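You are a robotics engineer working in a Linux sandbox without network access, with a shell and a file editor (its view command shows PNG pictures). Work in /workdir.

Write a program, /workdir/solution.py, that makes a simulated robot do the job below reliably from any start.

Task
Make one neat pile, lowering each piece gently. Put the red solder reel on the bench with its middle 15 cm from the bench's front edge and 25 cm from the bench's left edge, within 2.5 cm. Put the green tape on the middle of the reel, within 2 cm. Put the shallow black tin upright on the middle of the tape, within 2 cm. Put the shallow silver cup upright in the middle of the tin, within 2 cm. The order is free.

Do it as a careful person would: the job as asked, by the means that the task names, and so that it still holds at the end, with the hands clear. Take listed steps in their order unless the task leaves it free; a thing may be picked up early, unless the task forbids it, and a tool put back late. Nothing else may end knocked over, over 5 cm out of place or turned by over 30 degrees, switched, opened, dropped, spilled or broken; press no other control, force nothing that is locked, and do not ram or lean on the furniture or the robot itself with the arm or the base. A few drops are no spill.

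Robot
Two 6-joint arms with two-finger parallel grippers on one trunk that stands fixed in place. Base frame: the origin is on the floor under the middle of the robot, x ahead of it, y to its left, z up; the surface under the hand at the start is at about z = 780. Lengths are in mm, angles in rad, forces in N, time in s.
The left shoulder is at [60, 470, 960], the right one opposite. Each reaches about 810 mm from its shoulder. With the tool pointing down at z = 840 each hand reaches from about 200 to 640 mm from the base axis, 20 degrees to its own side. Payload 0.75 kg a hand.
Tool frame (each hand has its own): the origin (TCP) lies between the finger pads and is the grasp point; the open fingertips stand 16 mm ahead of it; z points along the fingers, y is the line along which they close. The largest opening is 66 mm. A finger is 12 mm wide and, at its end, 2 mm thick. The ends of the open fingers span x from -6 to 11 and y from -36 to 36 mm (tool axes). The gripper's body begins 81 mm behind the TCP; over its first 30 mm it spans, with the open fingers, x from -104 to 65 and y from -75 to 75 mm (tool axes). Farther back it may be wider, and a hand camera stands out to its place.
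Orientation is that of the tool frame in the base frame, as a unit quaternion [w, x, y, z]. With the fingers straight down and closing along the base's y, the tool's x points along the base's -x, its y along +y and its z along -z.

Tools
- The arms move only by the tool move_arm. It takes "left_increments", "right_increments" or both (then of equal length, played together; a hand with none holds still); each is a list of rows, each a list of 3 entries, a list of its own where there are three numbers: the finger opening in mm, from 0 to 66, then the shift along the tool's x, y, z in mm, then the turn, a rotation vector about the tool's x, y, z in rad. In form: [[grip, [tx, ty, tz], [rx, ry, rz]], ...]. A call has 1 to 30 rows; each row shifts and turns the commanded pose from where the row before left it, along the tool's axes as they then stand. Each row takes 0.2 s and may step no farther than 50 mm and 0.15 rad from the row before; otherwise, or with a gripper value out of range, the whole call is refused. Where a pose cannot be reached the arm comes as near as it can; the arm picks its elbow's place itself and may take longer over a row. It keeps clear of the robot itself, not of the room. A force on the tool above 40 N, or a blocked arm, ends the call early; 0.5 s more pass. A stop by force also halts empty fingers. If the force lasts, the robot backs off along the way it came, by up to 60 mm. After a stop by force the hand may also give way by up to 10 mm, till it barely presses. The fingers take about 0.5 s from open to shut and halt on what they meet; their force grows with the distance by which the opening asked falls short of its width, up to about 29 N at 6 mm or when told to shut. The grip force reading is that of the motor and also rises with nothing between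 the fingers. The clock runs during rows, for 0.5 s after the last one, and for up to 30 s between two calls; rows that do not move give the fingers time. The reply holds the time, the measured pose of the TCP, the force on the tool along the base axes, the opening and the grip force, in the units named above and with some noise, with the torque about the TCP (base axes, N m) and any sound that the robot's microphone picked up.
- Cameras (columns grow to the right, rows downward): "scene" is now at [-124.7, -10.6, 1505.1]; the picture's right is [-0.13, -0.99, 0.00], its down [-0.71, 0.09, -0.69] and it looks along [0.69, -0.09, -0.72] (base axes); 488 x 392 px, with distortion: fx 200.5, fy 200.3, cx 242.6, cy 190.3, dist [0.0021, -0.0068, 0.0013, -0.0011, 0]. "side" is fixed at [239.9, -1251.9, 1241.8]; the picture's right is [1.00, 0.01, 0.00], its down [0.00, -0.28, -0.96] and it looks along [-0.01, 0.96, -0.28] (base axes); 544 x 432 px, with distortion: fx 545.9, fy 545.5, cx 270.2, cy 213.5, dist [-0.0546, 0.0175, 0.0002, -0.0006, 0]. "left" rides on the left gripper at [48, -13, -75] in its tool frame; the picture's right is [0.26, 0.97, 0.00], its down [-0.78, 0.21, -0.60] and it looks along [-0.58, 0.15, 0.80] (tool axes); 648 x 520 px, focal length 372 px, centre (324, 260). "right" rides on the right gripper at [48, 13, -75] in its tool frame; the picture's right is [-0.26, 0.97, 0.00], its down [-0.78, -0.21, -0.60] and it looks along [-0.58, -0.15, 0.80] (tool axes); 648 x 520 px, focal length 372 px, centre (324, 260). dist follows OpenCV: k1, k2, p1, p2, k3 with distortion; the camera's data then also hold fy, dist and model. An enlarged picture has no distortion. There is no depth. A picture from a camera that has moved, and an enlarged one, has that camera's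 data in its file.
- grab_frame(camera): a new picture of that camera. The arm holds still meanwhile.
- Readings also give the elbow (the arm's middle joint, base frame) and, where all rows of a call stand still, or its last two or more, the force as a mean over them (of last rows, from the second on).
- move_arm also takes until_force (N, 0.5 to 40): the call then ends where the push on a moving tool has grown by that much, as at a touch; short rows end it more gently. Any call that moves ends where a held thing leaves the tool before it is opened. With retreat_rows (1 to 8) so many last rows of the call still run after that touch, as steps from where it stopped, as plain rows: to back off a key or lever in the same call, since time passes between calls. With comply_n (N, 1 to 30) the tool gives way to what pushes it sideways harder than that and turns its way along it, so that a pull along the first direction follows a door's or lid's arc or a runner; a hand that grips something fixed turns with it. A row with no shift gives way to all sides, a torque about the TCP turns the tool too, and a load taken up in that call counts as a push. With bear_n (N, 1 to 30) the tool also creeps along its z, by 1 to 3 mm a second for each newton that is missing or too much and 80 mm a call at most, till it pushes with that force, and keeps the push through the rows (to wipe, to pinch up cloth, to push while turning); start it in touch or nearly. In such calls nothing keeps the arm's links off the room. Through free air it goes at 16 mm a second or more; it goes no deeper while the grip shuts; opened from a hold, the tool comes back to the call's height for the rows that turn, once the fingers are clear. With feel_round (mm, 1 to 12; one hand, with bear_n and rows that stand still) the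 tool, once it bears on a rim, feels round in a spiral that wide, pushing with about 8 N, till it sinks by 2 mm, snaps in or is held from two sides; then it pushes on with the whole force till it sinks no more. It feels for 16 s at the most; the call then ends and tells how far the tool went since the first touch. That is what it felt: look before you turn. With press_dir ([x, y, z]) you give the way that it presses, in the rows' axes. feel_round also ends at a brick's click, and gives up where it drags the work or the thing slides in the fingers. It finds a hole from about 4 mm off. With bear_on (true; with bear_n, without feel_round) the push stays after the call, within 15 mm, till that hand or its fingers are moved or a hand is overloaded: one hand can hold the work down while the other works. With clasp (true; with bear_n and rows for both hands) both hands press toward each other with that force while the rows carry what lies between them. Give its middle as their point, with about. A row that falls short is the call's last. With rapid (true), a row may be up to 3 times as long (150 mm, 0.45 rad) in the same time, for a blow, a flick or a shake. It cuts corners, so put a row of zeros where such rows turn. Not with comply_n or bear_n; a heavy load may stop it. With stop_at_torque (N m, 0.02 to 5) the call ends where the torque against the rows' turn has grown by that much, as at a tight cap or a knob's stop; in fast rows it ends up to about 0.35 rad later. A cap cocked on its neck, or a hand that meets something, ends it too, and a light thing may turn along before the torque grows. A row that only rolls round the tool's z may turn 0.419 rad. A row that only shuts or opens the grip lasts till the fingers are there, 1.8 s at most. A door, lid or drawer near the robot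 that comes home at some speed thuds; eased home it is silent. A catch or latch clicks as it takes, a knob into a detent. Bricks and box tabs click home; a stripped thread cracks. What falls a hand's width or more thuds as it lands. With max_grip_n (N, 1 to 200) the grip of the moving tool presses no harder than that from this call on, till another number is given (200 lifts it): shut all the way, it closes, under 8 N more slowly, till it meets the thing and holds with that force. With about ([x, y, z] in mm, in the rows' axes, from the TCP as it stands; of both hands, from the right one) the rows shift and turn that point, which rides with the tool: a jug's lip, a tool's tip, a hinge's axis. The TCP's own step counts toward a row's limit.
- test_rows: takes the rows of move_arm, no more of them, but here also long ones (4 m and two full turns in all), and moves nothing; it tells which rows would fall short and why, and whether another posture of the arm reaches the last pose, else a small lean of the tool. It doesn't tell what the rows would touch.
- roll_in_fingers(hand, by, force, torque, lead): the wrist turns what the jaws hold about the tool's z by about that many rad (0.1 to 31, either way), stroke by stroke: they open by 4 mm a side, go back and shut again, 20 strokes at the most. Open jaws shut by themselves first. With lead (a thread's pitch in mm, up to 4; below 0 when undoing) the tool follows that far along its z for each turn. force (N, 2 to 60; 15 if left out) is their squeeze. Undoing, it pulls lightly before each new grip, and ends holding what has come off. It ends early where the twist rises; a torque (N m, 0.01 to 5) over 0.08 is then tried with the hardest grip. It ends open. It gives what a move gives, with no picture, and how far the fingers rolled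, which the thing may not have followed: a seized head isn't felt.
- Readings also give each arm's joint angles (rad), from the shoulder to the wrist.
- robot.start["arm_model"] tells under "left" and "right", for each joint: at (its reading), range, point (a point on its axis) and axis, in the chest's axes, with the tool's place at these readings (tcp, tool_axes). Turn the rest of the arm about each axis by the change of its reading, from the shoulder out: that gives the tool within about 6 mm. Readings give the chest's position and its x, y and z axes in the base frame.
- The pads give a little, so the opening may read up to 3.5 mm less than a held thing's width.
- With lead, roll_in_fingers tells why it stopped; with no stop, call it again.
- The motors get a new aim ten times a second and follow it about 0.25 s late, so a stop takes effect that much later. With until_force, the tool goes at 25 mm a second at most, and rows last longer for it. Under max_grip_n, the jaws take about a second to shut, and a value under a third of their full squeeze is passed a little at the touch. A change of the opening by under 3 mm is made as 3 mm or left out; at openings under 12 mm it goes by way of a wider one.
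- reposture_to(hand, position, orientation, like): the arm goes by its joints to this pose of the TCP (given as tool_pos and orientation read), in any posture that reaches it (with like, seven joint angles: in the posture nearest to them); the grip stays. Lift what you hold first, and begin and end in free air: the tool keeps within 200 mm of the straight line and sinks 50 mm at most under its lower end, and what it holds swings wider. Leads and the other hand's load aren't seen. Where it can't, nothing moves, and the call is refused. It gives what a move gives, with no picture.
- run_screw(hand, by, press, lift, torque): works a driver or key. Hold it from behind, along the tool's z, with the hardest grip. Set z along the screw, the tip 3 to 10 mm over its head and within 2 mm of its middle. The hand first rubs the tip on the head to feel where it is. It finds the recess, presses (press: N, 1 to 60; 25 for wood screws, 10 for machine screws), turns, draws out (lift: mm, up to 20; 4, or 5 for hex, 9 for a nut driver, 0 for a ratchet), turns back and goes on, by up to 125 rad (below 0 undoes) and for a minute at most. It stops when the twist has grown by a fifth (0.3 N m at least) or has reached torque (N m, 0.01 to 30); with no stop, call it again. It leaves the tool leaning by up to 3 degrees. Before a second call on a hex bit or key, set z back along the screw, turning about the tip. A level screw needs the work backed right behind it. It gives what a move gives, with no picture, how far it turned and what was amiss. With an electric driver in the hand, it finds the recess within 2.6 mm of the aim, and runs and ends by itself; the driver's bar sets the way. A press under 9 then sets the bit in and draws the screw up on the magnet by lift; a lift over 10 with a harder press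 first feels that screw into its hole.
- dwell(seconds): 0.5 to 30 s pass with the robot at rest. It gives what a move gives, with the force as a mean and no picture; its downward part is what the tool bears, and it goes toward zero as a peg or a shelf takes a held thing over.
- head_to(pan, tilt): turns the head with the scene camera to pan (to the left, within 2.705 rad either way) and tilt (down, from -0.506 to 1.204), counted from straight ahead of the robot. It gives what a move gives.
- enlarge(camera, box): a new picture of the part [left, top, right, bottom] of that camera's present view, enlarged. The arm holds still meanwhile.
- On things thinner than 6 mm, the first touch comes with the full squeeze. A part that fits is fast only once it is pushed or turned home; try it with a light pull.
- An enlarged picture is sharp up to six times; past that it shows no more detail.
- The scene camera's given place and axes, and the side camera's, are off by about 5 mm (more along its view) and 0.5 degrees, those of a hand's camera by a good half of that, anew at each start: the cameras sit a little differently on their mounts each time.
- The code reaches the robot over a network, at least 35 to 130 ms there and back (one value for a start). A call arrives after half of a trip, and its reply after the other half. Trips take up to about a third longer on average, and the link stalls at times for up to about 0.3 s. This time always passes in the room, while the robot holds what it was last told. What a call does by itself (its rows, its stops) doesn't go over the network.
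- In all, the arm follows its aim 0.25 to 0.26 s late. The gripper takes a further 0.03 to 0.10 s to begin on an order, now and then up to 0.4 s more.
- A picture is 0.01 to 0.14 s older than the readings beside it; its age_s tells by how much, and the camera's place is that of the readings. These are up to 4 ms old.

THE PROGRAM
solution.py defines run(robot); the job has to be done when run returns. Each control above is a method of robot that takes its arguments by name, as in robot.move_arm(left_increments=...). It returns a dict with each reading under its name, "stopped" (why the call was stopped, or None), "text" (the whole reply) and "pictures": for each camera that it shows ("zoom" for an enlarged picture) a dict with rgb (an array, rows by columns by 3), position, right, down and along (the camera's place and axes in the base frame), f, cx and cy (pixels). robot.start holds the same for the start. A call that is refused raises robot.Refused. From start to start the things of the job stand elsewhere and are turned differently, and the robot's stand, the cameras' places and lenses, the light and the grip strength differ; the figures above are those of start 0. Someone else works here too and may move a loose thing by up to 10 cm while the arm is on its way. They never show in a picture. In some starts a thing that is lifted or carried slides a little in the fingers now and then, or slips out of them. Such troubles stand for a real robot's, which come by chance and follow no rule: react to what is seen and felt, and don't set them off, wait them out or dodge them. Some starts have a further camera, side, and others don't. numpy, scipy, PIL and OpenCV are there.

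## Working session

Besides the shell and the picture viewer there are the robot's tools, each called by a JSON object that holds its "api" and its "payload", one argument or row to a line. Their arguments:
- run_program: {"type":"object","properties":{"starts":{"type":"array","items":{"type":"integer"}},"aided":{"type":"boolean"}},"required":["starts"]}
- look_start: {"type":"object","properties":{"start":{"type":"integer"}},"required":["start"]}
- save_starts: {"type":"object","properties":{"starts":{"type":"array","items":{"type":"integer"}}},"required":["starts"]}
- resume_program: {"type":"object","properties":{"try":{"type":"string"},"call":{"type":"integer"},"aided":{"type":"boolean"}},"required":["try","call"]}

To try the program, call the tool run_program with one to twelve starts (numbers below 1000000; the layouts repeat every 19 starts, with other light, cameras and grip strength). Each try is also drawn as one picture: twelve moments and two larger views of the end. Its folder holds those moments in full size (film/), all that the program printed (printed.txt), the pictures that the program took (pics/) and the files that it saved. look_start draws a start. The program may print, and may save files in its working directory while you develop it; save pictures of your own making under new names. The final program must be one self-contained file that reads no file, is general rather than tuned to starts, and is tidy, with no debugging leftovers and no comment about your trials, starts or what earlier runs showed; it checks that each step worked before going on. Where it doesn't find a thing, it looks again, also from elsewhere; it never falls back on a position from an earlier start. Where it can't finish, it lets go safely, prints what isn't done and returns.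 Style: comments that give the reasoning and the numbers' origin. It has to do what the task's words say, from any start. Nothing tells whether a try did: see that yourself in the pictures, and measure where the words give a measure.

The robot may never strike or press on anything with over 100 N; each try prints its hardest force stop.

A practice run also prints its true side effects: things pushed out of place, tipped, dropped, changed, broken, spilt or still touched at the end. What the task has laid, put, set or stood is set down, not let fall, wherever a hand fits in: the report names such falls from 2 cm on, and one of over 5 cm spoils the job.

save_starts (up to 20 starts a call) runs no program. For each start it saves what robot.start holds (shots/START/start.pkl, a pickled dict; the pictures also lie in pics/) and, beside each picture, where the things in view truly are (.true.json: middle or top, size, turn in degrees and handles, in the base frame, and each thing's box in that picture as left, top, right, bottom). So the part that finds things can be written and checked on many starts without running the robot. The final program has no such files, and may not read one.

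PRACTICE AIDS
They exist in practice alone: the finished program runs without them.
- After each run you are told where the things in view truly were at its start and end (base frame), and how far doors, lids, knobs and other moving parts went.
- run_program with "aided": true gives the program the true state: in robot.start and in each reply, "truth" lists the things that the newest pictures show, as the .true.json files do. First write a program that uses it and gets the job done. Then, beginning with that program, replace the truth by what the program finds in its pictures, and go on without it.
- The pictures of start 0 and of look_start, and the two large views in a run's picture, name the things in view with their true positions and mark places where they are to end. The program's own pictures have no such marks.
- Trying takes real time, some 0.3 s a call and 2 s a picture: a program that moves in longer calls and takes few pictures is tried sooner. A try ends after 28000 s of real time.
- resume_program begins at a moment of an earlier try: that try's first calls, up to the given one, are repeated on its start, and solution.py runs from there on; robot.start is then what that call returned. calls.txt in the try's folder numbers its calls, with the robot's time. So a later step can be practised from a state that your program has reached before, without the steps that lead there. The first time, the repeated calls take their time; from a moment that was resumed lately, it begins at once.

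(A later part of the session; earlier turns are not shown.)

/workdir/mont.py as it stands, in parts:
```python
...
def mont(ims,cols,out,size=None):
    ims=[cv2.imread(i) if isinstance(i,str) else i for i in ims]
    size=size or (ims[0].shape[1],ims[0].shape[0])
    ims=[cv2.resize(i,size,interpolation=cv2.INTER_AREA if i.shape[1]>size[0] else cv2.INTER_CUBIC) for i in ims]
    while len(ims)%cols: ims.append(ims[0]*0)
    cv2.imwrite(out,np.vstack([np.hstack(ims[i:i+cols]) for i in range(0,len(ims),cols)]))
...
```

```bash
cd /workdir && cat src/2_vision.py
```

```text
# ---------------------------------------------------------------- pictures

def sample(image, pixels):
    """The image's values at an array of pixel positions; zero outside the image."""
    flat = pixels.reshape(-1, 2).astype(np.float32)
    # remap takes at most 32767 rows and columns, so the list is folded.
    folded = np.concatenate([flat, np.zeros((-len(flat) % 1000, 2), np.float32)])
    values = cv2.remap(image, folded.reshape(-1, 1000, 2), None, cv2.INTER_LINEAR)
    return values.reshape(len(folded), -1)[:len(flat)].reshape(pixels.shape[:-1] + image.shape[2:])


def gradients(rgb, blur):
    """Slopes along x and y as a share of the local brightness, so that shade does not matter."""
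    smooth = cv2.GaussianBlur(rgb, (0, 0), blur)
    level = cv2.GaussianBlur(smooth.mean(axis=2), (0, 0), 6)[..., None] + 15
    return cv2.Sobel(smooth, -1, 1, 0) / (8 * level), cv2.Sobel(smooth, -1, 0, 1) / (8 * level)


GRAIN = 0.02  # slopes up to this come from the mat's weave and the camera's grain


class View:
    """A picture without distortion, and the pose of its camera."""

    def __init__(self, picture):
        self.rgb = np.asarray(picture["rgb"], np.float32)
        self.position = np.array(picture["position"], float)
        self.axes = turn(rotvec(np.column_stack([picture[k] for k in ("right", "down", "along")])))
        self.f = picture["f"]
        self.centre = np.array([picture["cx"], picture["cy"]]) - 0.5
        self.gx, self.gy = gradients(self.rgb, 0.7)
        self.free = np.zeros(self.rgb.shape[:2], np.float32)  # 1 where nothing is in the way
        self.free[3:-3, 3:-3] = 1

    def project(self, points):
        local = (points - self.position) @ self.axes
        return self.centre + self.f * local[..., :2] / np.maximum(local[..., 2:], 1)

    def scale(self, point):
        """Pixels per mm at a point."""
        return self.f / max((point - self.position) @ self.axes[:, 2], 1)

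    def turn_about(self, point, rotation):
        self.position = point + rotation @ (self.position - point)
        self.axes = rotation @ self.axes

    def hide(self, points):
        """Leaves the outline of these points, and 3 pixels round it, out of later fits."""
        hull = cv2.convexHull(self.project(points).reshape(-1, 2).round().astype(np.int32))
        cv2.fillConvexPoly(self.free, hull, 0)
        cv2.polylines(self.free, [hull], True, 0, 6)

    def hide_piece(self, spot, depth=None):
        depth = spot.shape.height if depth is None else depth
        self.hide(spot.points([(spot.shape.outer, 0), (spot.shape.outer, -depth)]))

    def shows(self, points):
        return sample(self.free, self.project(points)) > 0.99

    def unshaded(self, spot, circles):
        """Which points of these circles the piece itself leaves in sight."""
        eye = (self.position - spot.top) @ swing(UP, spot.axis)
        rows = []
        for r, h in circles:
            ray = eye - (r * RING + h * UP)
            at_top = apart(r * RING, ray * h / ray[:, 2:])  # where the ray passes the top
            if h > -1:
                rows.append(np.ones(len(RING), bool))
            elif r <= spot.shape.inner:
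                rows.append(at_top < spot.shape.inner - 0.7)
            else:
                rows.append((at_top > spot.shape.outer + 0.7) & ((ray * RING).sum(axis=1) > 0))
        return np.array(rows)


def normals(pixels):
    along = unit(np.roll(pixels, -1, axis=1) - np.roll(pixels, 1, axis=1))
    return np.stack([along[..., 1], -along[..., 0]], axis=-1)


def edge_peaks(view, pixels, span):
    """Looks across projected circles: the offsets tried, and how surely an edge lies at each."""
    across = normals(pixels)[:, :, None]
    offsets = np.arange(-span, span + 0.1, 0.5)
    probes = pixels[:, :, None] + across * offsets[:, None]
    gx, gy = sample(view.gx, probes), sample(view.gy, probes)
    right = uniform_filter1d(gx * across[..., :1] + gy * across[..., 1:], 3, axis=1, mode="wrap")
    right = (right ** 2).mean(axis=-1)
    wrong = ((gx * across[..., 1:] - gy * across[..., :1]) ** 2).mean(axis=-1)
    peak = right >= maximum_filter(right, (1, 1, 3))
    sure = right / (right + 4 * wrong + GRAIN ** 2) * peak * (sample(view.free, probes) > 0.99)
    return offsets, sure.reshape(-1, len(offsets))


def refine(view, spot, loose_z, loose_tilt, axis=None):
    """Pulls a piece's circles onto the edges near them, through ever narrower windows.

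    loose_z and loose_tilt tell how far its height and its axis (or the one given) are in
    doubt. Returns the piece and the share of its visible circles that lies on edges.
    """
    circles = spot.shape.edges
    axis = spot.axis if axis is None else axis
    axes = swing(UP, axis)
    prior = np.diag(np.array([20, 20, loose_z, loose_tilt, loose_tilt], float) ** -2)

    def posed(x):
        return Spot(spot.shape, spot.top + x[:3], axes @ unit(np.array([x[3], x[4], 1])))

    x = np.concatenate([np.zeros(3), (spot.axis @ axes)[:2] / (spot.axis @ axis)])
    for window in (1.6, 1.1, 0.8, 0.55, 0.4, 0.3):  # mm; the thin walls are 2 mm wide
        window = max(window * view.scale(spot.top), 0.8)
        points = posed(x).points(circles)
        pixels = view.project(points)
        seen = (view.unshaded(posed(x), circles) & view.shows(points)).ravel()
        offsets, sure = edge_peaks(view, pixels, np.ceil(3 * window + 1))
        moved = np.array([view.project(posed(x + 1e-3 * e).points(circles)) for e in np.eye(5)])
        slopes = 1e3 * ((moved - pixels) * normals(pixels)).sum(axis=-1).reshape(5, -1).T
        step = np.zeros(5)
        for _ in range(8):
            pull = sure * np.exp(-0.5 * ((offsets - (slopes @ step)[:, None]) / window) ** 2)
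            total = pull.sum(axis=1) + 1e-9
            # Three neighbours share one smoothed slope, so each counts a third.
            weight = seen * total / (total + 0.5) / (3 * window ** 2)
            step = np.linalg.solve(slopes.T @ (slopes * weight[:, None]) + prior,
                                   slopes.T @ (weight * (pull @ offsets) / total) - prior @ x)
        x += step
    return posed(x), (pull.max(axis=1) * seen).sum() / max(seen.sum(), 35)


def search(view, spot, reach, depths=(0,), keep=3):
    """The likeliest places of a piece within reach (in x, y) of a spot, on a grid.

    depths are shifts along the line of sight that are tried too.
    """
    reach = np.broadcast_to(reach, 2)
    pitch = max(1.0, np.sqrt(reach.prod()) / 100)
    gx, gy = gradients(view.rgb, max(0.7, 0.5 * pitch * view.scale(spot.top)))
    # An edge's direction as a doubled angle, so that light-to-dark and dark-to-light agree.
    strength = (gx ** 2 + gy ** 2).mean(axis=2) + GRAIN ** 2
    field = np.dstack([(gx ** 2 - gy ** 2).mean(axis=2) / strength,
                       (2 * gx * gy).mean(axis=2) / strength, np.ones_like(strength)])
    field *= view.free[..., None]
    xs, ys = (np.arange(-r, r + 0.1, pitch) for r in reach)
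    shifts = np.stack(np.meshgrid(xs, ys, [0.0], indexing="ij"), axis=-1)[:, :, 0]
    found = []
    for depth in depths:
        middle = spot.shifted(depth * unit(spot.top - view.position))
        points = middle.points(spot.shape.edges)
        chosen = view.unshaded(middle, spot.shape.edges) & (np.arange(len(RING)) % 3 == 0)
        sums = np.zeros(shifts.shape[:2] + (2,))
        for point, (nx, ny) in zip(points[chosen], normals(view.project(points))[chosen]):
            values = sample(field, view.project(point + shifts))
            sums += values @ np.array([[nx * nx - ny * ny, 0], [2 * nx * ny, 0], [0, 1]])
        score = sums[..., 0] / (sums[..., 1] + 15)  # the 15 holds back scraps of a circle
        peaks = np.argwhere(score >= maximum_filter(score, 5))
        peaks = sorted(map(tuple, peaks), key=lambda i: -score[i])[:4 * keep]
        found += [(score[i], middle.shifted(shifts[i])) for i in peaks]
    found.sort(key=lambda pair: -pair[0])
    return [place for _, place in found if has_colour(view, place)][:keep]


def has_colour(view, spot):
    """Whether most of what shows of a piece at this spot has that piece's colour."""
    points = spot.points(spot.shape.skin)
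    points = points[view.unshaded(spot, spot.shape.skin) & view.shows(points)]
    if len(points) < 10:
        return False
    r, g, b = sample(view.rgb, view.project(points)).T + 5
    # Glare pales red and green to a lead of 20 %; a colour cast gives the mat up to 10 %.
    red, green = r > 1.17 * np.maximum(g, b), g > 1.12 * np.maximum(r, b)
    grey, mat = (r + g + b) / 3, np.median(view.rgb[::4, ::4]) + 5
    fits = {"red": red, "green": green,
            "black": ~red & ~green & (grey < 1.1 * mat),
            "silver": ~red & ~green & (grey > 0.9 * mat)}
    return fits[spot.shape.colour].mean() > 0.5


GOOD_FIT = 0.45  # pieces score 0.55 to 0.95, chance patterns up to 0.35


def find(view, spot, reach, loose_z, loose_tilt):
    """The piece as the picture shows it near a spot, or None."""
    steps = int(round(1.5 * loose_z * view.scale(spot.top) * spot.shape.outer
                      / np.linalg.norm(spot.top - view.position) / 3))  # 3 px of radius each
    depths = np.linspace(-1.5, 1.5, 2 * steps + 1) * loose_z if steps else (0,)
    best, best_score = None, GOOD_FIT
    for place in search(view, spot, reach, depths):
        place, score = refine(view, place, loose_z, loose_tilt)
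        if score > best_score and abs(place.top[2] - spot.top[2]) < 2.5 * loose_z + 1 \
                and has_colour(view, place):
            best, best_score = place, score
    return best


def bench_edge(view, origin, outward, reach, length):
    """The first long straight edge met on going outward from a point on the bench's top.

    Returns its distance and its outward direction, or None.
    """
    along = np.cross(UP, outward)
    out, run = np.arange(0.0, reach), np.arange(-length / 2, length / 2)
    grid = origin + out[None, :, None] * outward + run[:, None, None] * along
    gx, gy = gradients(sample(view.rgb, view.project(grid)), 1.2)
    free = cv2.erode(view.shows(grid).astype(np.float32), np.ones((7, 7)))
    right = (cv2.blur(gx, (1, 7)) ** 2).mean(axis=2)
    sure = free * right / (right + 4 * (cv2.blur(gy, (1, 7)) ** 2).mean(axis=2) + GRAIN ** 2)
    both = np.dstack([sure * (right >= maximum_filter(right, (1, 3))), free]).astype(np.float32)
    both[..., 0] = cv2.dilate(both[..., 0], np.ones((1, 2)))
    leans = np.arange(-0.16, 0.161, 0.004)  # the bench's turn and the camera's error together
    score = []
    for lean in leans:
        pixels = np.stack(np.broadcast_arrays(out + lean * run[:, None],
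                                              run[:, None] - run[0]), axis=-1)
        hits, seen = sample(both, pixels).sum(axis=0).T
        score.append(hits / np.maximum(seen, 0.5 * length))
    best = np.max(score, axis=0)
    lines = np.flatnonzero((best > 0.4) & (best >= maximum_filter(best, 5)))
    if not len(lines):
        return None
    # The rounded edge darkens some mm before it ends: its outermost line is the true one.
    line = lines[lines <= lines[0] + 10][-1]
    lean = leans[np.argmax(np.array(score)[:, line])]
    return out[line] / np.hypot(1, lean), unit(outward - lean * along)
```

```bash
cd /workdir && cat kin.py lib0.py solution.py t1.py mont.py
```

```text
import numpy as np
from scipy.spatial.transform import Rotation as Rot
from lib0 import qR
USED=[0,1,3,4,5,6]
def rv(v): return Rot.from_rotvec(v).as_matrix()
class Kin:
    def __init__(s,st,side):
        m=st['arm_model'][side]; ch=np.array(st['chest position'])
        s.q0=np.array(m['at'])[USED]; s.ax=np.array(m['axis'])[USED]; s.ax/=np.linalg.norm(s.ax,axis=1)[:,None]
        s.pt=np.array(m['point'])[USED]+ch; s.tcp=np.array(m['tcp'])+ch; s.R0=Rot.from_matrix(np.array(m['tool_axes']).T).as_matrix()
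    def fk(s,q):
        R=np.eye(3);t=np.zeros(3);A=[];P=[]
        for a,p,d in zip(s.ax,s.pt,q-s.q0):
            A.append(R@a);P.append(R@p+t)
            Ri=rv(a*d); t=t+R@(p-Ri@p); R=R@Ri
        p=R@s.tcp+t;A=np.array(A)
        return p,R@s.R0,np.vstack([np.cross(A,p-np.array(P)).T,A.T])
    def ik(s,p,R,q):
        q=np.array(q,float)
        for i in range(30):
            p1,R1,J=s.fk(q);e=np.r_[p-p1,200*Rot.from_matrix(R@R1.T).as_rotvec()];J[3:]*=200
            d=np.linalg.solve(J.T@J+np.eye(6)*1,J.T@e);q+=d*min(1,.3/max(1e-9,abs(d).max()))
        return q
import numpy as np, pickle, time, cv2
from scipy.spatial.transform import Rotation as Rot
def qR(q): return Rot.from_quat([q[1],q[2],q[3],q[0]]).as_matrix()
def down(yaw=0,tilt=0,roll=0):
    return Rot.from_euler('z',yaw).as_matrix()@np.diag([-1.,1,-1])@Rot.from_euler('y',tilt).as_matrix()@Rot.from_euler('x',roll).as_matrix()
def proj(c,P):
    d=np.array(P)-c['position']; z=d@c['along']
    return np.array([c['cx']+c['f']*(d@c['right'])/z,c['cy']+c['f']*(d@c['down'])/z])
NAMES=['reel of solder wire','insulating tape','black parts tin','tip cleaner cup']
class Arm:
    def __init__(s,robot,side,log):
        s.r=robot;s.side=side;s.log=log
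        st=robot.start
        s.p=np.array(st[side+'_tool_pos'],float);s.R=qR(st[side+'_orientation']);s.g=66
        s.last=st; s.sh=np.array([60,470 if side=='left' else -470.])
    def az(s,p): return np.arctan2(p[1]-s.sh[1],p[0]-s.sh[0])
    def rows(s,p,R,g=None,step=35,rot=0.12):
        g=s.g if g is None else g
        rv=Rot.from_matrix(s.R.T@R).as_rotvec()
        n=int(max(1,np.ceil(np.linalg.norm(p-s.p)/step),np.ceil(np.linalg.norm(rv)/rot)))
        rows=[];Rc=s.R.copy()
        for i in range(n):
            rows.append([g,list(Rc.T@(p-s.p)/n),list(rv/n)]);Rc=Rc@Rot.from_rotvec(rv/n).as_matrix()
        return rows
    def go(s,p,R=None,g=None,step=35,tag='',still=0,pic=False,**kw):
        p=np.array(p,float);R=s.R if R is None else R
        rows=s.rows(p,R,g,step)
        if g is not None:s.g=g
        rows+=[[s.g,[0,0,0],[0,0,0]]]*still
        for i in range(0,len(rows),30):
            r=s.r.move_arm(**{s.side+'_increments':rows[i:i+30]},**kw)
        s.p=p;s.R=R;s.last=r
        if r['stopped']: print(tag,r['stopped'])
        e=dict(tag=tag,side=s.side,p=p,R=R,r=r,step=step)
        if pic: e['g']=s.r.grab_frame(camera=s.side)
        s.log.append(e)
        return e.get('g',r)
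import numpy as np, pickle, time, cv2
from scipy.spatial.transform import Rotation as Rot
def qR(q): return Rot.from_quat([q[1],q[2],q[3],q[0]]).as_matrix()
def down(yaw=0,tilt=0,roll=0):
    return Rot.from_euler('z',yaw).as_matrix()@np.diag([-1.,1,-1])@Rot.from_euler('y',tilt).as_matrix()@Rot.from_euler('x',roll).as_matrix()
def proj(c,P):
    d=np.array(P)-c['position']; z=d@c['along']
    return np.array([c['cx']+c['f']*(d@c['right'])/z,c['cy']+c['f']*(d@c['down'])/z])
NAMES=['reel of solder wire','insulating tape','black parts tin','tip cleaner cup']
class Arm:
    def __init__(s,robot,side,log):
        s.r=robot;s.side=side;s.log=log
        st=robot.start
        s.p=np.array(st[side+'_tool_pos'],float);s.R=qR(st[side+'_orientation']);s.g=66
        s.last=st; s.sh=np.array([60,470 if side=='left' else -470.])
    def az(s,p): return np.arctan2(p[1]-s.sh[1],p[0]-s.sh[0])
    def rows(s,p,R,g=None,step=35,rot=0.12):
        g=s.g if g is None else g
        rv=Rot.from_matrix(s.R.T@R).as_rotvec()
        n=int(max(1,np.ceil(np.linalg.norm(p-s.p)/step),np.ceil(np.linalg.norm(rv)/rot)))
        rows=[];Rc=s.R.copy()
        for i in range(n):
            rows.append([g,list(Rc.T@(p-s.p)/n),list(rv/n)]);Rc=Rc@Rot.from_rotvec(rv/n).as_matrix()
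        return rows
    def go(s,p,R=None,g=None,step=35,tag='',still=0,pic=False,**kw):
        p=np.array(p,float);R=s.R if R is None else R
        rows=s.rows(p,R,g,step)
        if g is not None:s.g=g
        rows+=[[s.g,[0,0,0],[0,0,0]]]*still
        for i in range(0,len(rows),30):
            r=s.r.move_arm(**{s.side+'_increments':rows[i:i+30]},**kw)
        s.p=p;s.R=R;s.last=r
        if r['stopped']: print(tag,r['stopped'])
        e=dict(tag=tag,side=s.side,p=p,R=R,r=r,step=step)
        if pic: e['g']=s.r.grab_frame(camera=s.side)
        s.log.append(e)
        return e.get('g',r)
def run(robot):
    log=[]
    st=robot.start
    rng=np.random.default_rng(int(abs(st['left_tool_pos'][0])*10))
    T={}
    def upd(r):
        for t in r.get('truth',[]): T[t['name']]=t
    upd(st)
    L=Arm(robot,'left',log);R=Arm(robot,'right',log)
    L.go([330,330,1020],down(-0.5));R.go([330,-480,1020],down(0))
    robot.head_to(pan=-0.1,tilt=0.95)
    r=robot.grab_frame(camera='scene');upd(r);log.append(dict(tag='scene',g=r))
    c=r['pictures']['scene']
    def zoom(P,half,tag):
        u=proj(c,P);h=half*c['f']/900
        r=robot.enlarge(camera='scene',box=[int(u[0]-h),int(u[1]-h*.8),int(u[0]+h),int(u[1]+h*.8)]);log.append(dict(tag=tag,g=r))
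    for n in NAMES: zoom(T[n]['centre'],150,'zoom '+n)
    zoom([350,-50,780],420,'wide')
    zoom([350,130,780],260,'wideL')
    zoom([350,-230,780],260,'wideR')
    for A,names in ((L,NAMES[:2]),(R,NAMES[2:])):
        if A is L:
            A.go([280,150,980],down(-1.57),tag='edge',pic=True,still=2)
            A.go([300,100,950],down(-1.9),tag='edge',pic=True,still=2)
        for n in names:
            for z,dy,tl in ((940,0,0),(890,0,0),(850,0,0),(860,rng.uniform(-.8,.8),0),(870,0,-.3)):
                p=np.array(T[n]['centre']);p[2]=z
                if A.p[2]<880 and np.linalg.norm((A.p-p)[:2])>30: A.go(A.p+[0,0,50])
                upd(A.go(p+np.r_[rng.uniform(-15,15,2),0],down(A.az(p)+dy,tl),tag=n,pic=True,still=2))
            p=A.p.copy()
            for d in ([4,0,0],[8,0,0],[12,0,0],[8,0,0],[4,0,0],[0,0,0],[0,5,0],[0,10,0],[0,5,0],[0,0,0],[0,0,10],[0,0,20],[0,0,30],[0,0,20],[0,0,10],[0,0,0]):
                A.go(p+d,tag='small '+n,pic=(n==names[0]),still=1)
        A.go(A.p+[0,0,90])
        if A is L:A.go([330,330,1020],down(-0.5))
        else:
            A.go([280,-250,980],down(1.57),tag='edge',pic=True,still=2)
            A.go([300,-150,950],down(1.9),tag='edge',pic=True,still=2)
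    pickle.dump((st,log),open('log.pkl','wb'))
import pickle,sys,time
exec(open('src/1_base.py').read()+open('src/2_vision.py').read())
from v0 import truepos
from mont import mont
np.set_printoptions(suppress=True,linewidth=200,precision=1)
SH={'reel of solder wire':REEL,'insulating tape':TAPE,'black parts tin':TIN,'tip cleaner cup':CUP}
ims=[]
for s in (1,2,4,6,10,13):
    st,log=pickle.load(open(f'runs/004_start{s}/log.pkl','rb'))
    T={t['name']:t for t in log[2]['g']['truth']+st['truth']}
    front=T['bench front strip']['top'][0]-115;left=T['bench front strip']['top'][1]+770
    E={e['tag']:e for e in log}
    v=View(E['wide']['g']['pictures']['zoom']);ims.append(v.rgb[...,::-1].astype(np.uint8))
    for n,sh in SH.items():
        t0=time.time();c=search(v,Spot(sh,np.array([380,-60,780+sh.height])),(200,400),keep=3)
        print(s,sh.name,[(int(apart(p.top,truepos(T[n]))),round(refine(v,p,10,.01)[1],2)) for p in c],round(time.time()-t0,1),end=' | ')
    print()
    tape=find(v,Spot(TAPE,truepos(T['insulating tape'])),25,10,.01)
    for tag in('wide','wideL'):
        v=View(E[tag]['g']['pictures']['zoom'])
        r=bench_edge(v,np.array([400,50,780.]),np.array([0,1.,0]),350,300)
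        print('  left',tag,r and (round(50+r[0]-left-(tape.top[1]-truepos(T['insulating tape'])[1]),1),r[1]*100), tape.top-truepos(T['insulating tape']))
    for e in log:
        if e['tag']!='edge':continue
        v=View(e['g']['pictures'][e['side']]);T={t['name']:t for t in e['g']['truth']}
        ns=[n for n in SH if n in T and v.shows(truepos(T[n]))]
        n=min(ns,key=lambda n:np.linalg.norm(truepos(T[n])-v.position));c0=truepos(T[n])
        p=find(v,Spot(SH[n],c0),45,8,.07)
        if p is None: print('  none',n);continue
        v.turn_about(p.top,swing(p.axis,UP));o=p.top-UP*p.shape.height
        r=bench_edge(v,o,np.array([-1.,0,0]),300,300)
        print('  front',e['side'],n[-4:],int(np.linalg.norm(c0-v.position)),r and (round(r[0]-(c0[0]-front),1),r[1]*100))
mont(ims,3,'pics/a.png')
import sys,cv2,numpy as np
def mont(ims,cols,out,size=None):
    ims=[cv2.imread(i) if isinstance(i,str) else i for i in ims]
    size=size or (ims[0].shape[1],ims[0].shape[0])
    ims=[cv2.resize(i,size,interpolation=cv2.INTER_AREA if i.shape[1]>size[0] else cv2.INTER_CUBIC) for i in ims]
    while len(ims)%cols: ims.append(ims[0]*0)
    cv2.imwrite(out,np.vstack([np.hstack(ims[i:i+cols]) for i in range(0,len(ims),cols)]))
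if __name__=='__main__':
    mont(sys.argv[3:],int(sys.argv[2]),sys.argv[1])
```

View /workdir/start0/pics/000_scene.png

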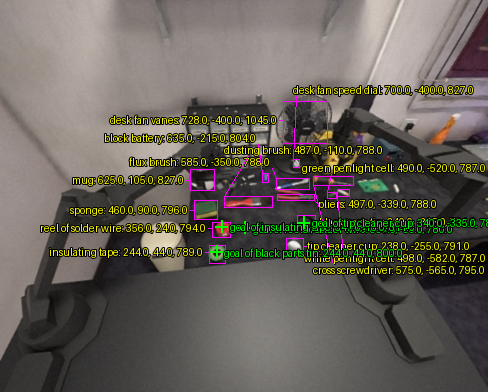

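```bash
cd /workdir && cat v0.py an2.py an3.py | head -200; ls runs/004_start1 runs/004_start1/pics | head -40; ls pics
```

```text
import numpy as np,cv2
from scipy.spatial.transform import Rotation as Rot
from scipy.ndimage import uniform_filter1d
def turn(v): return Rot.from_rotvec(v).as_matrix()
class View:
    def __init__(s,p):
        s.rgb=p['rgb'];s.pos=np.array(p['position'],float)
        s.R=Rot.from_matrix(np.array([p['right'],p['down'],p['along']]).T).as_matrix()
        s.f=p['f'];s.c=np.array([p['cx'],p['cy']])-.5
        L=cv2.GaussianBlur(s.rgb.astype(np.float32),(0,0),.7);B=cv2.GaussianBlur(L.mean(2),(0,0),6)[...,None]+15
        s.gx=cv2.Sobel(L,-1,1,0,scale=1/8)/B;s.gy=cv2.Sobel(L,-1,0,1,scale=1/8)/B
        s.ok=np.zeros(s.rgb.shape[:2],np.float32);s.ok[3:-3,3:-3]=1
    def project(s,P):
        d=(P-s.pos)@s.R
        return s.c+s.f*d[...,:2]/np.maximum(d[...,2:],1)
    def hit(s,uv,z):
        d=np.concatenate([(uv-s.c)/s.f,np.ones_like(uv[...,:1])],-1)@s.R.T
        return s.pos+d*(z-s.pos[2])/d[...,2:]
def samp(im,uv): return cv2.remap(im,uv.astype(np.float32),None,cv2.INTER_LINEAR)
def frame(n):
    a=np.cross([0,0,1.],n);sn=np.linalg.norm(a)
    return turn(a/sn*np.arctan2(sn,n[2])) if sn>1e-9 else np.eye(3)
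TH=np.linspace(0,2*np.pi,120,endpoint=False);U=np.c_[np.cos(TH),np.sin(TH),0*TH]
def pts(circles,c,n):
    F=frame(n)
    return np.array([c+(r*U+[0,0,h])@F.T for r,h in circles])
def visible(v,P,solids,c,n):
    F=frame(n);Q=(P-c)@F;C=(v.pos-c)@F;ok=np.ones(P.shape[:-1],bool)
    d=(C-Q);d/=d[...,2:]
    for t in (1,3,6,10,14,17,19,20,21,23,26,27):
        X=Q+d*t;r=np.hypot(X[...,0],X[...,1])
        for ri,ro,h0,h1 in solids: ok&=~((r>ri+.05)&(r<ro-.05)&(X[...,2]>h0)&(X[...,2]<h1))
    for ri,ro,h0,h1 in solids:
        if ri>0:
            X=Q+d*(h1-Q[...,2:]);ok&=~((Q[...,2]<h1-1)&(np.hypot(Q[...,0],Q[...,1])<ri+.05)&(np.hypot(X[...,0],X[...,1])>ri-.7))
    return ok
def profiles(v,uv,T):
    t=np.roll(uv,-1,1)-np.roll(uv,1,1);t/=np.linalg.norm(t,axis=-1,keepdims=True)+1e-9
    nn=np.stack([t[...,1],-t[...,0]],-1);off=np.arange(-T,T+.01,.5)
    X=(uv[:,:,None]+nn[:,:,None]*off[:,None]).reshape(-1,len(off),2)
    gx=samp(v.gx,X);gy=samp(v.gy,X);N=nn.reshape(-1,1,2)
    a=gx*N[...,:1]+gy*N[...,1:];b=gx*N[...,1:]-gy*N[...,:1]
    a=uniform_filter1d(a.reshape(*uv.shape[:2],-1,3),3,axis=1,mode='wrap').reshape(a.shape)
    a=(a*a).mean(-1);b=(b*b).mean(-1)
    w=a/(a+4*b+.02**2)
    pk=np.zeros_like(w);pk[:,1:-1]=(a[:,1:-1]>a[:,:-2])&(a[:,1:-1]>=a[:,2:])
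    return nn.reshape(-1,2),off,w*pk*(samp(v.ok,X)>.99)
def fit(v,circles,solids,c,n,prior=(30,30,8,.1,.1),sig=(4,2.5,1.5,.9,.5,.35),free_r=False):
    """c: middle of the top"""
    circles=np.array(circles,float)
    x=np.r_[c,n[:2]/n[2],np.zeros(2*len(circles))];x0=x.copy();W=np.diag(1/np.r_[prior,[1.5 if free_r else 1e-4]*2*len(circles)]**2)
    def P(x):
        n=np.r_[x[3:5],1];n/=np.linalg.norm(n);cc=circles.copy();cc+=x[5:].reshape(-1,2)
        return pts(cc,x[:3],n),n
    k=v.f/((c-v.pos)@v.R[:,2])
    for s in sig:
        s=max(s*k,.8)
        X,n=P(x);uv=v.project(X);vis=visible(v,pts(circles,x[:3],n),solids,x[:3],n).ravel()&(samp(v.ok,uv)>.99).ravel()
        nn,off,w=profiles(v,uv,np.ceil(3*s+1))
        J=np.array([((v.project(P(x+1e-3*e)[0])-uv).reshape(-1,2)*nn).sum(1)*1e3 for e in np.eye(len(x))]).T
        d=np.zeros(len(x))
        for it in range(8):
            g=w*np.exp(-.5*((off-(J@d)[:,None])/s)**2);m=g.sum(1)+1e-9;t=(g@off)/m
            wt=vis*m/(m+.5)/s**2/3
            H=J.T@(J*wt[:,None])+W
            d=np.linalg.solve(H,J.T@(wt*t)-W@(x-x0))
        x=x+d
    sc=(np.minimum(g.max(1),1)*vis).reshape(len(circles),-1).sum(1)/np.maximum(vis.reshape(len(circles),-1).sum(1),1)
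    fit.last=(H-W,J.T@(wt*(t-J@d)))
    return x[:3],P(x)[1],sc,x[5:],np.sqrt(np.diag(np.linalg.inv(H)))
def coarse(v,circles,c,half,mm=1.):
    rmax=max(r for r,h in circles);g=np.arange(-half-rmax-4,half+rmax+4,mm)
    X=np.stack([*np.meshgrid(c[0]+g,c[1]+g),np.full((len(g),)*2,c[2])],-1);uv=v.project(X)
    k=v.f/((c-v.pos)@v.R[:,2])
    L=samp(cv2.GaussianBlur(np.log(v.rgb.astype(np.float32)+15),(0,0),max(.5,.6*k*mm)),uv)
    G=cv2.Sobel(L,-1,1,0,scale=1/8)+1j*cv2.Sobel(L,-1,0,1,scale=1/8)
    Z=(G*G).mean(-1);Z=Z/((abs(G)**2).mean(-1)+.04**2)*cv2.erode(samp(v.ok,uv),np.ones((3,3)))
    kk=np.arange(-np.ceil(rmax/mm)-4,np.ceil(rmax/mm)+5)*mm;K=kk[None]+1j*kk[:,None];best=None
    for sc in(.94,.97,1,1.03,1.06):
        ker=sum(np.exp(-.5*((abs(K)-r*sc)/1.)**2) for r,h in circles if h>-1);ker=ker/ker.sum()*np.exp(2j*np.angle(K))
        S=cv2.filter2D(Z.real.astype(np.float32),-1,ker.real,borderType=0)+cv2.filter2D(Z.imag.astype(np.float32),-1,ker.imag,borderType=0)
        i=np.unravel_index(S.argmax(),S.shape)
        if best is None or S[i]>best[0]: best=(S[i],v.pos+(X[i]-v.pos)/sc)
    return best
M={'reel of solder wire':([(27.8,0),(7.5,0),(27.8,-26.5)],[(7.5,27.8,-2,0),(7.5,24,-26,0)],28),
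   'insulating tape':([(30.95,0),(20.3,0),(17,0),(17,-19),(30.95,-19)],[(17,30.95,-19,0)],19),
   'black parts tin':([(36.9,-.5),(34.8,0),(34.8,-20),(36.9,-21)],[(34.8,36.9,-22,0)],22),
   'tip cleaner cup':([(30.9,-.5),(28.8,0),(28.8,-19.5),(30.9,-21)],[(28.8,30.9,-22,0)],22)}
def truepos(t):
    c=np.array(t['centre'],float);c[2]=t['foot_top_z'][1]
    if 'reel' in t['name']: c-=turn([0,0,np.radians(t['yaw'])])@[10.3,7.3,0]
    return c
def draw(v,circles,solids,c,n,z=3,half=None):
    X=pts(circles,c,n);uv=v.project(X);vis=visible(v,X,solids,c,n)
    m=v.project(c);h=half or int(np.abs(uv-m).max()*1.2);z=450/(2*h)
    A=np.array([[z,0,225-z*m[0]],[0,z,225-z*m[1]]]);im=cv2.warpAffine((255*(v.rgb[...,::-1]/255.)**.7).astype(np.uint8),A,(450,450),flags=cv2.INTER_CUBIC)
    for p in uv[:,::2][vis[:,::2]]: cv2.circle(im,tuple(np.round((A[:,:2]@p+A[:,2])*8).astype(int)),6,(0,255,255),-1,cv2.LINE_AA,3)
    return im
import pickle,cv2,numpy as np
from lib0 import qR
from scipy.ndimage import map_coordinates as mc
from scipy.optimize import least_squares
np.set_printoptions(suppress=True,linewidth=200,precision=2)
def mount(side):
    s=-1 if side=='left' else 1
    r=np.array([-s*.2565,.9665,0]);a=np.array([-.5775,-s*.153,.802]);r/=np.linalg.norm(r);a-=r*(a@r);a/=np.linalg.norm(a)
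    return np.array([48.2,s*12.8,-74.4]),np.array([r,np.cross(a,r),a]).T
def bp(side,uv,y):
    c,R=mount(side);d=R@np.array([(uv[0]-324)/372.5,(uv[1]-260)/372.5,1]);return c+d*(y-c[1])/d[1]
for uv in((204,147),(202,184),(22,520),(30,215),(171,204),(0,158)):print(bp('left',uv,-33))
for uv in((457,209),(439,239),(497,520),(630,341),(470,269),(648,309)):print(bp('left',uv,33))
for uv in((844,202),(860,232),(798,520),(665,324),(829,260)):print(bp('right',(uv[0]-648,uv[1]),-33))
for uv in((1089,139),(1092,177),(1282,520),(1250,193),(1121,194)):print(bp('right',(uv[0]-648,uv[1]),33))
G={}
for s in (1,2,4,6,10,13):
  st,log=pickle.load(open(f'runs/004_start{s}/log.pkl','rb'))
  for side in('left','right'):
    acc=0;n=0;ms=[]
    for e in log:
        if e.get('side')==side and 'g' in e:
            p=e['g']['pictures'][side]
            i=np.log(p['rgb'].astype(np.float32).mean(2)+10)
            m=np.hypot(cv2.Sobel(i,cv2.CV_32F,1,0),cv2.Sobel(i,cv2.CV_32F,0,1));acc=acc+m/(m+1);n+=1
            R=qR(e['r'][side+'_orientation']);ms.append(np.c_[R.T@(p['position']-e['r'][side+'_tool_pos']),R.T@np.array([p['right'],p['down'],p['along']]).T])
    G[s,side]=(acc/n,np.mean(ms,0),e['r'][side+'_width'] if 'g' in e else 66)
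    print(s,side,np.mean(ms,0)[:,0],np.std(ms,0)[:,0],np.mean(ms,0)[:,3]*100)
pickle.dump(G,open('G.pkl','wb'))
import pickle,cv2,numpy as np
from scipy.ndimage import map_coordinates as mc, gaussian_filter as gf
from scipy.optimize import least_squares,minimize
from scipy.spatial.transform import Rotation as Rot
np.set_printoptions(suppress=True,linewidth=200,precision=2)
G=pickle.load(open('G.pkl','rb'))
# segments as seen in the left camera (mirrored for the right one): near finger, far finger
seg={(-1,'out'):((190,147),(20,157)),(-1,'near'):((180,156),(50,207)),(-1,'tip'):((204,153),(202,178)),(-1,'far'):((197,194),(60,450)),
     (1,'out'):((470,216),(630,300)),(1,'near'):((490,234),(600,318)),(1,'tip'):((454,214),(442,234)),(1,'far'):((441,250),(485,460))}
obs=[]
t=np.linspace(0,1,60)[:,None]
for (s,side),(g,m,_) in G.items():
    if side=='right': g=g[:,::-1].copy()
    gb=gf(g,1.0)
    best=max(((sum(mc(gb,(np.array(a)+t*(np.array(b)-a)+[dx,dy])[:,::-1].T,order=1).mean() for (k,n),(a,b) in seg.items() if k==f and n in('tip','far')),f,dx,dy) for f in (-1,) for dx in range(-30,31) for dy in range(-30,31)))
    for f in(-1,1):
        _,dx,dy=max((sum(mc(gf_,(np.array(a)+t*(np.array(b)-a)+[dx,dy])[:,::-1].T,order=1).mean() for (k,n),(a,b) in seg.items() if k==f),dx,dy) for gf_ in [gf(g,2.5)] for dx in range(-30,31,2) for dy in range(-30,31,2))
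        for (k,n),(a,b) in seg.items():
            if k!=f: continue
            a=np.array(a)+[dx,dy];b=np.array(b)+[dx,dy];d=(b-a)/np.linalg.norm(b-a);nn=np.array([-d[1],d[0]])
            sc=lambda o:-mc(gb,(a+nn*o[0]+t*(b+nn*o[1]-a-nn*o[0]))[:,::-1].T,order=1).mean()
            R=6 if n=='tip' else 14
            o=min(((i,j) for i in range(-6,7) for j in range(-R,R+1)),key=sc);o=minimize(sc,np.array(o)+.1,method='Nelder-Mead').x
            pts=np.array([a+nn*o[0],b+nn*o[1]],float)
            if side=='right': pts[:,0]=647-pts[:,0]
            obs.append((s,side,f if side=='left' else -f,n,pts,-sc(o)))
pickle.dump(obs,open('obs.pkl','wb'))
keys=list(G)
def model(x):
    A,B=x[0:3],x[3:6];A1=np.r_[x[6:8],-40];B1=np.r_[x[8:10],-40];A2=np.r_[x[10:12],-40];A0=A+[0,x[12],0]
    return dict(tip=(A,B),near=(A,A1),far=(B,B1),out=(A0,A2))
def res(x):
    M=model(x);r=[]
    for s,side,f,n,pts,w in obs:
        i=keys.index((s,side));e=x[13+6*i:19+6*i];m=G[s,side][1]
        c=np.array([48.2,-12.8 if side=='left' else 12.8,-74.4])+e[:3];R=Rot.from_rotvec(e[3:]).as_matrix()@m[:,1:]
        P=[(np.array([p[0],f*(33+p[1]),p[2]])-c)@R for p in M[n]];u=[np.array([323.5,259.5])+372.5*p[:2]/p[2] for p in P]
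        d=(u[1]-u[0])/np.linalg.norm(u[1]-u[0]);r+=list((pts-u[0])@[-d[1],d[0]]/.3)
    e=x[13:].reshape(-1,6)
    return np.r_[r,(e/[2,2,2,.005,.005,.005]).ravel(),x[1]/.2]
x=np.r_[10,0,16,0,0,16,25,0,-8,0,25,15,.5,np.zeros(72)]
o=least_squares(res,x,loss='soft_l1');print(model(o.x));e=o.x[13:].reshape(-1,6);e[:,3:]*=57.3;print(e);print(np.abs(o.fun[:192]*.3).mean())
runs/004_start1:
calls.txt
film
film.png
log.pkl
pics
printed.txt
solution.py

runs/004_start1/pics:
000_left.json
000_left.png
000_right.json
000_right.png
000_scene.json
000_scene.png
000_side.json
000_side.png
005_scene.json
005_scene.png
006_zoom.json
006_zoom.png
007_zoom.json
007_zoom.png
008_zoom.json
008_zoom.png
009_zoom.json
009_zoom.png
010_zoom.json
010_zoom.png
011_zoom.json
011_zoom.png
012_zoom.json
012_zoom.png
014_left.json
014_left.png
016_left.json
016_left.png
019_left.json
019_left.png
a.png
b.png
f_left.png
f_right.png
m1.png
m2.png
m3.png
```

```bash
cd /workdir && python3 - <<'E'
import pickle,cv2,numpy as np
from mont import mont
ims=[]
for s in (1,2,4,6,10,13):
    st,log=pickle.load(open(f'runs/004_start{s}/log.pkl','rb'))
    E={e['tag']:e for e in log}
    ims.append(E['wide']['g']['pictures']['zoom']['rgb'][...,::-1].copy())
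mont(ims,3,'pics/a.png')
st,log=pickle.load(open('runs/004_start2/log.pkl','rb'))
ims=[e['g']['pictures'][e['side']]['rgb'][...,::-1].copy() for e in log if 'side' in e and 'g' in e and not e['tag'].startswith('small')]
print(len(ims))
mont([ims[i] for i in (0,1,2,4,7,9,12,14,17,19,22,23)],4,'pics/b.png',(405,325))
print(st.keys()); print(st['arm_model']['left'])
E
```

```text
24
dict_keys(['stopped', 'text', 't', 'left_tool_pos', 'left_orientation', 'left_contact_force', 'left_torque', 'left_width', 'left_gripper_force', 'left_joint angles', 'left_elbow', 'right_tool_pos', 'right_orientation', 'right_contact_force', 'right_torque', 'right_width', 'right_gripper_force', 'right_joint angles', 'right_elbow', 'chest position', 'chest axes', 'head pan, tilt', 'truth', 'pictures', 'arm_model'])
{'at': [0.9156, 0.34488, 0.0, 1.15733, 0.00087, 1.653, 0.91333], 'range': [[-3.05433, 3.05433], [-1.81514, 1.22173], [0.0, 0.0], [0.03491, 3.10669], [-3.05433, 3.05433], [-1.8326, 2.19911], [-3.05433, 3.05433]], 'point': [[60.0, 470.0, -48.0], [60.0, 470.0, 0.0], [60.0, 470.0, 0.0], [155.9, 345.2, 262.2], [277.5, 187.0, 275.9], [338.3, 107.9, 282.8], [337.4, 108.9, 178.1]], 'axis': [[0.0, 0.0, -1.0], [0.7929, 0.6094, 0.0], [0.0, 0.0, 0.0], [0.7929, 0.6094, 0.0], [-0.6079, 0.791, -0.0687], [0.7929, 0.6093, -0.0009], [0.0089, -0.0101, 0.9999]], 'slides': [False, False, False, False, False, False, False], 'tcp': [336.6, 109.9, 83.1], 'tool_axes': [[-1.0, 0.0015, 0.0081], [0.0016, 0.9999, 0.0101], [-0.0081, 0.0101, -0.9999]]}
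```

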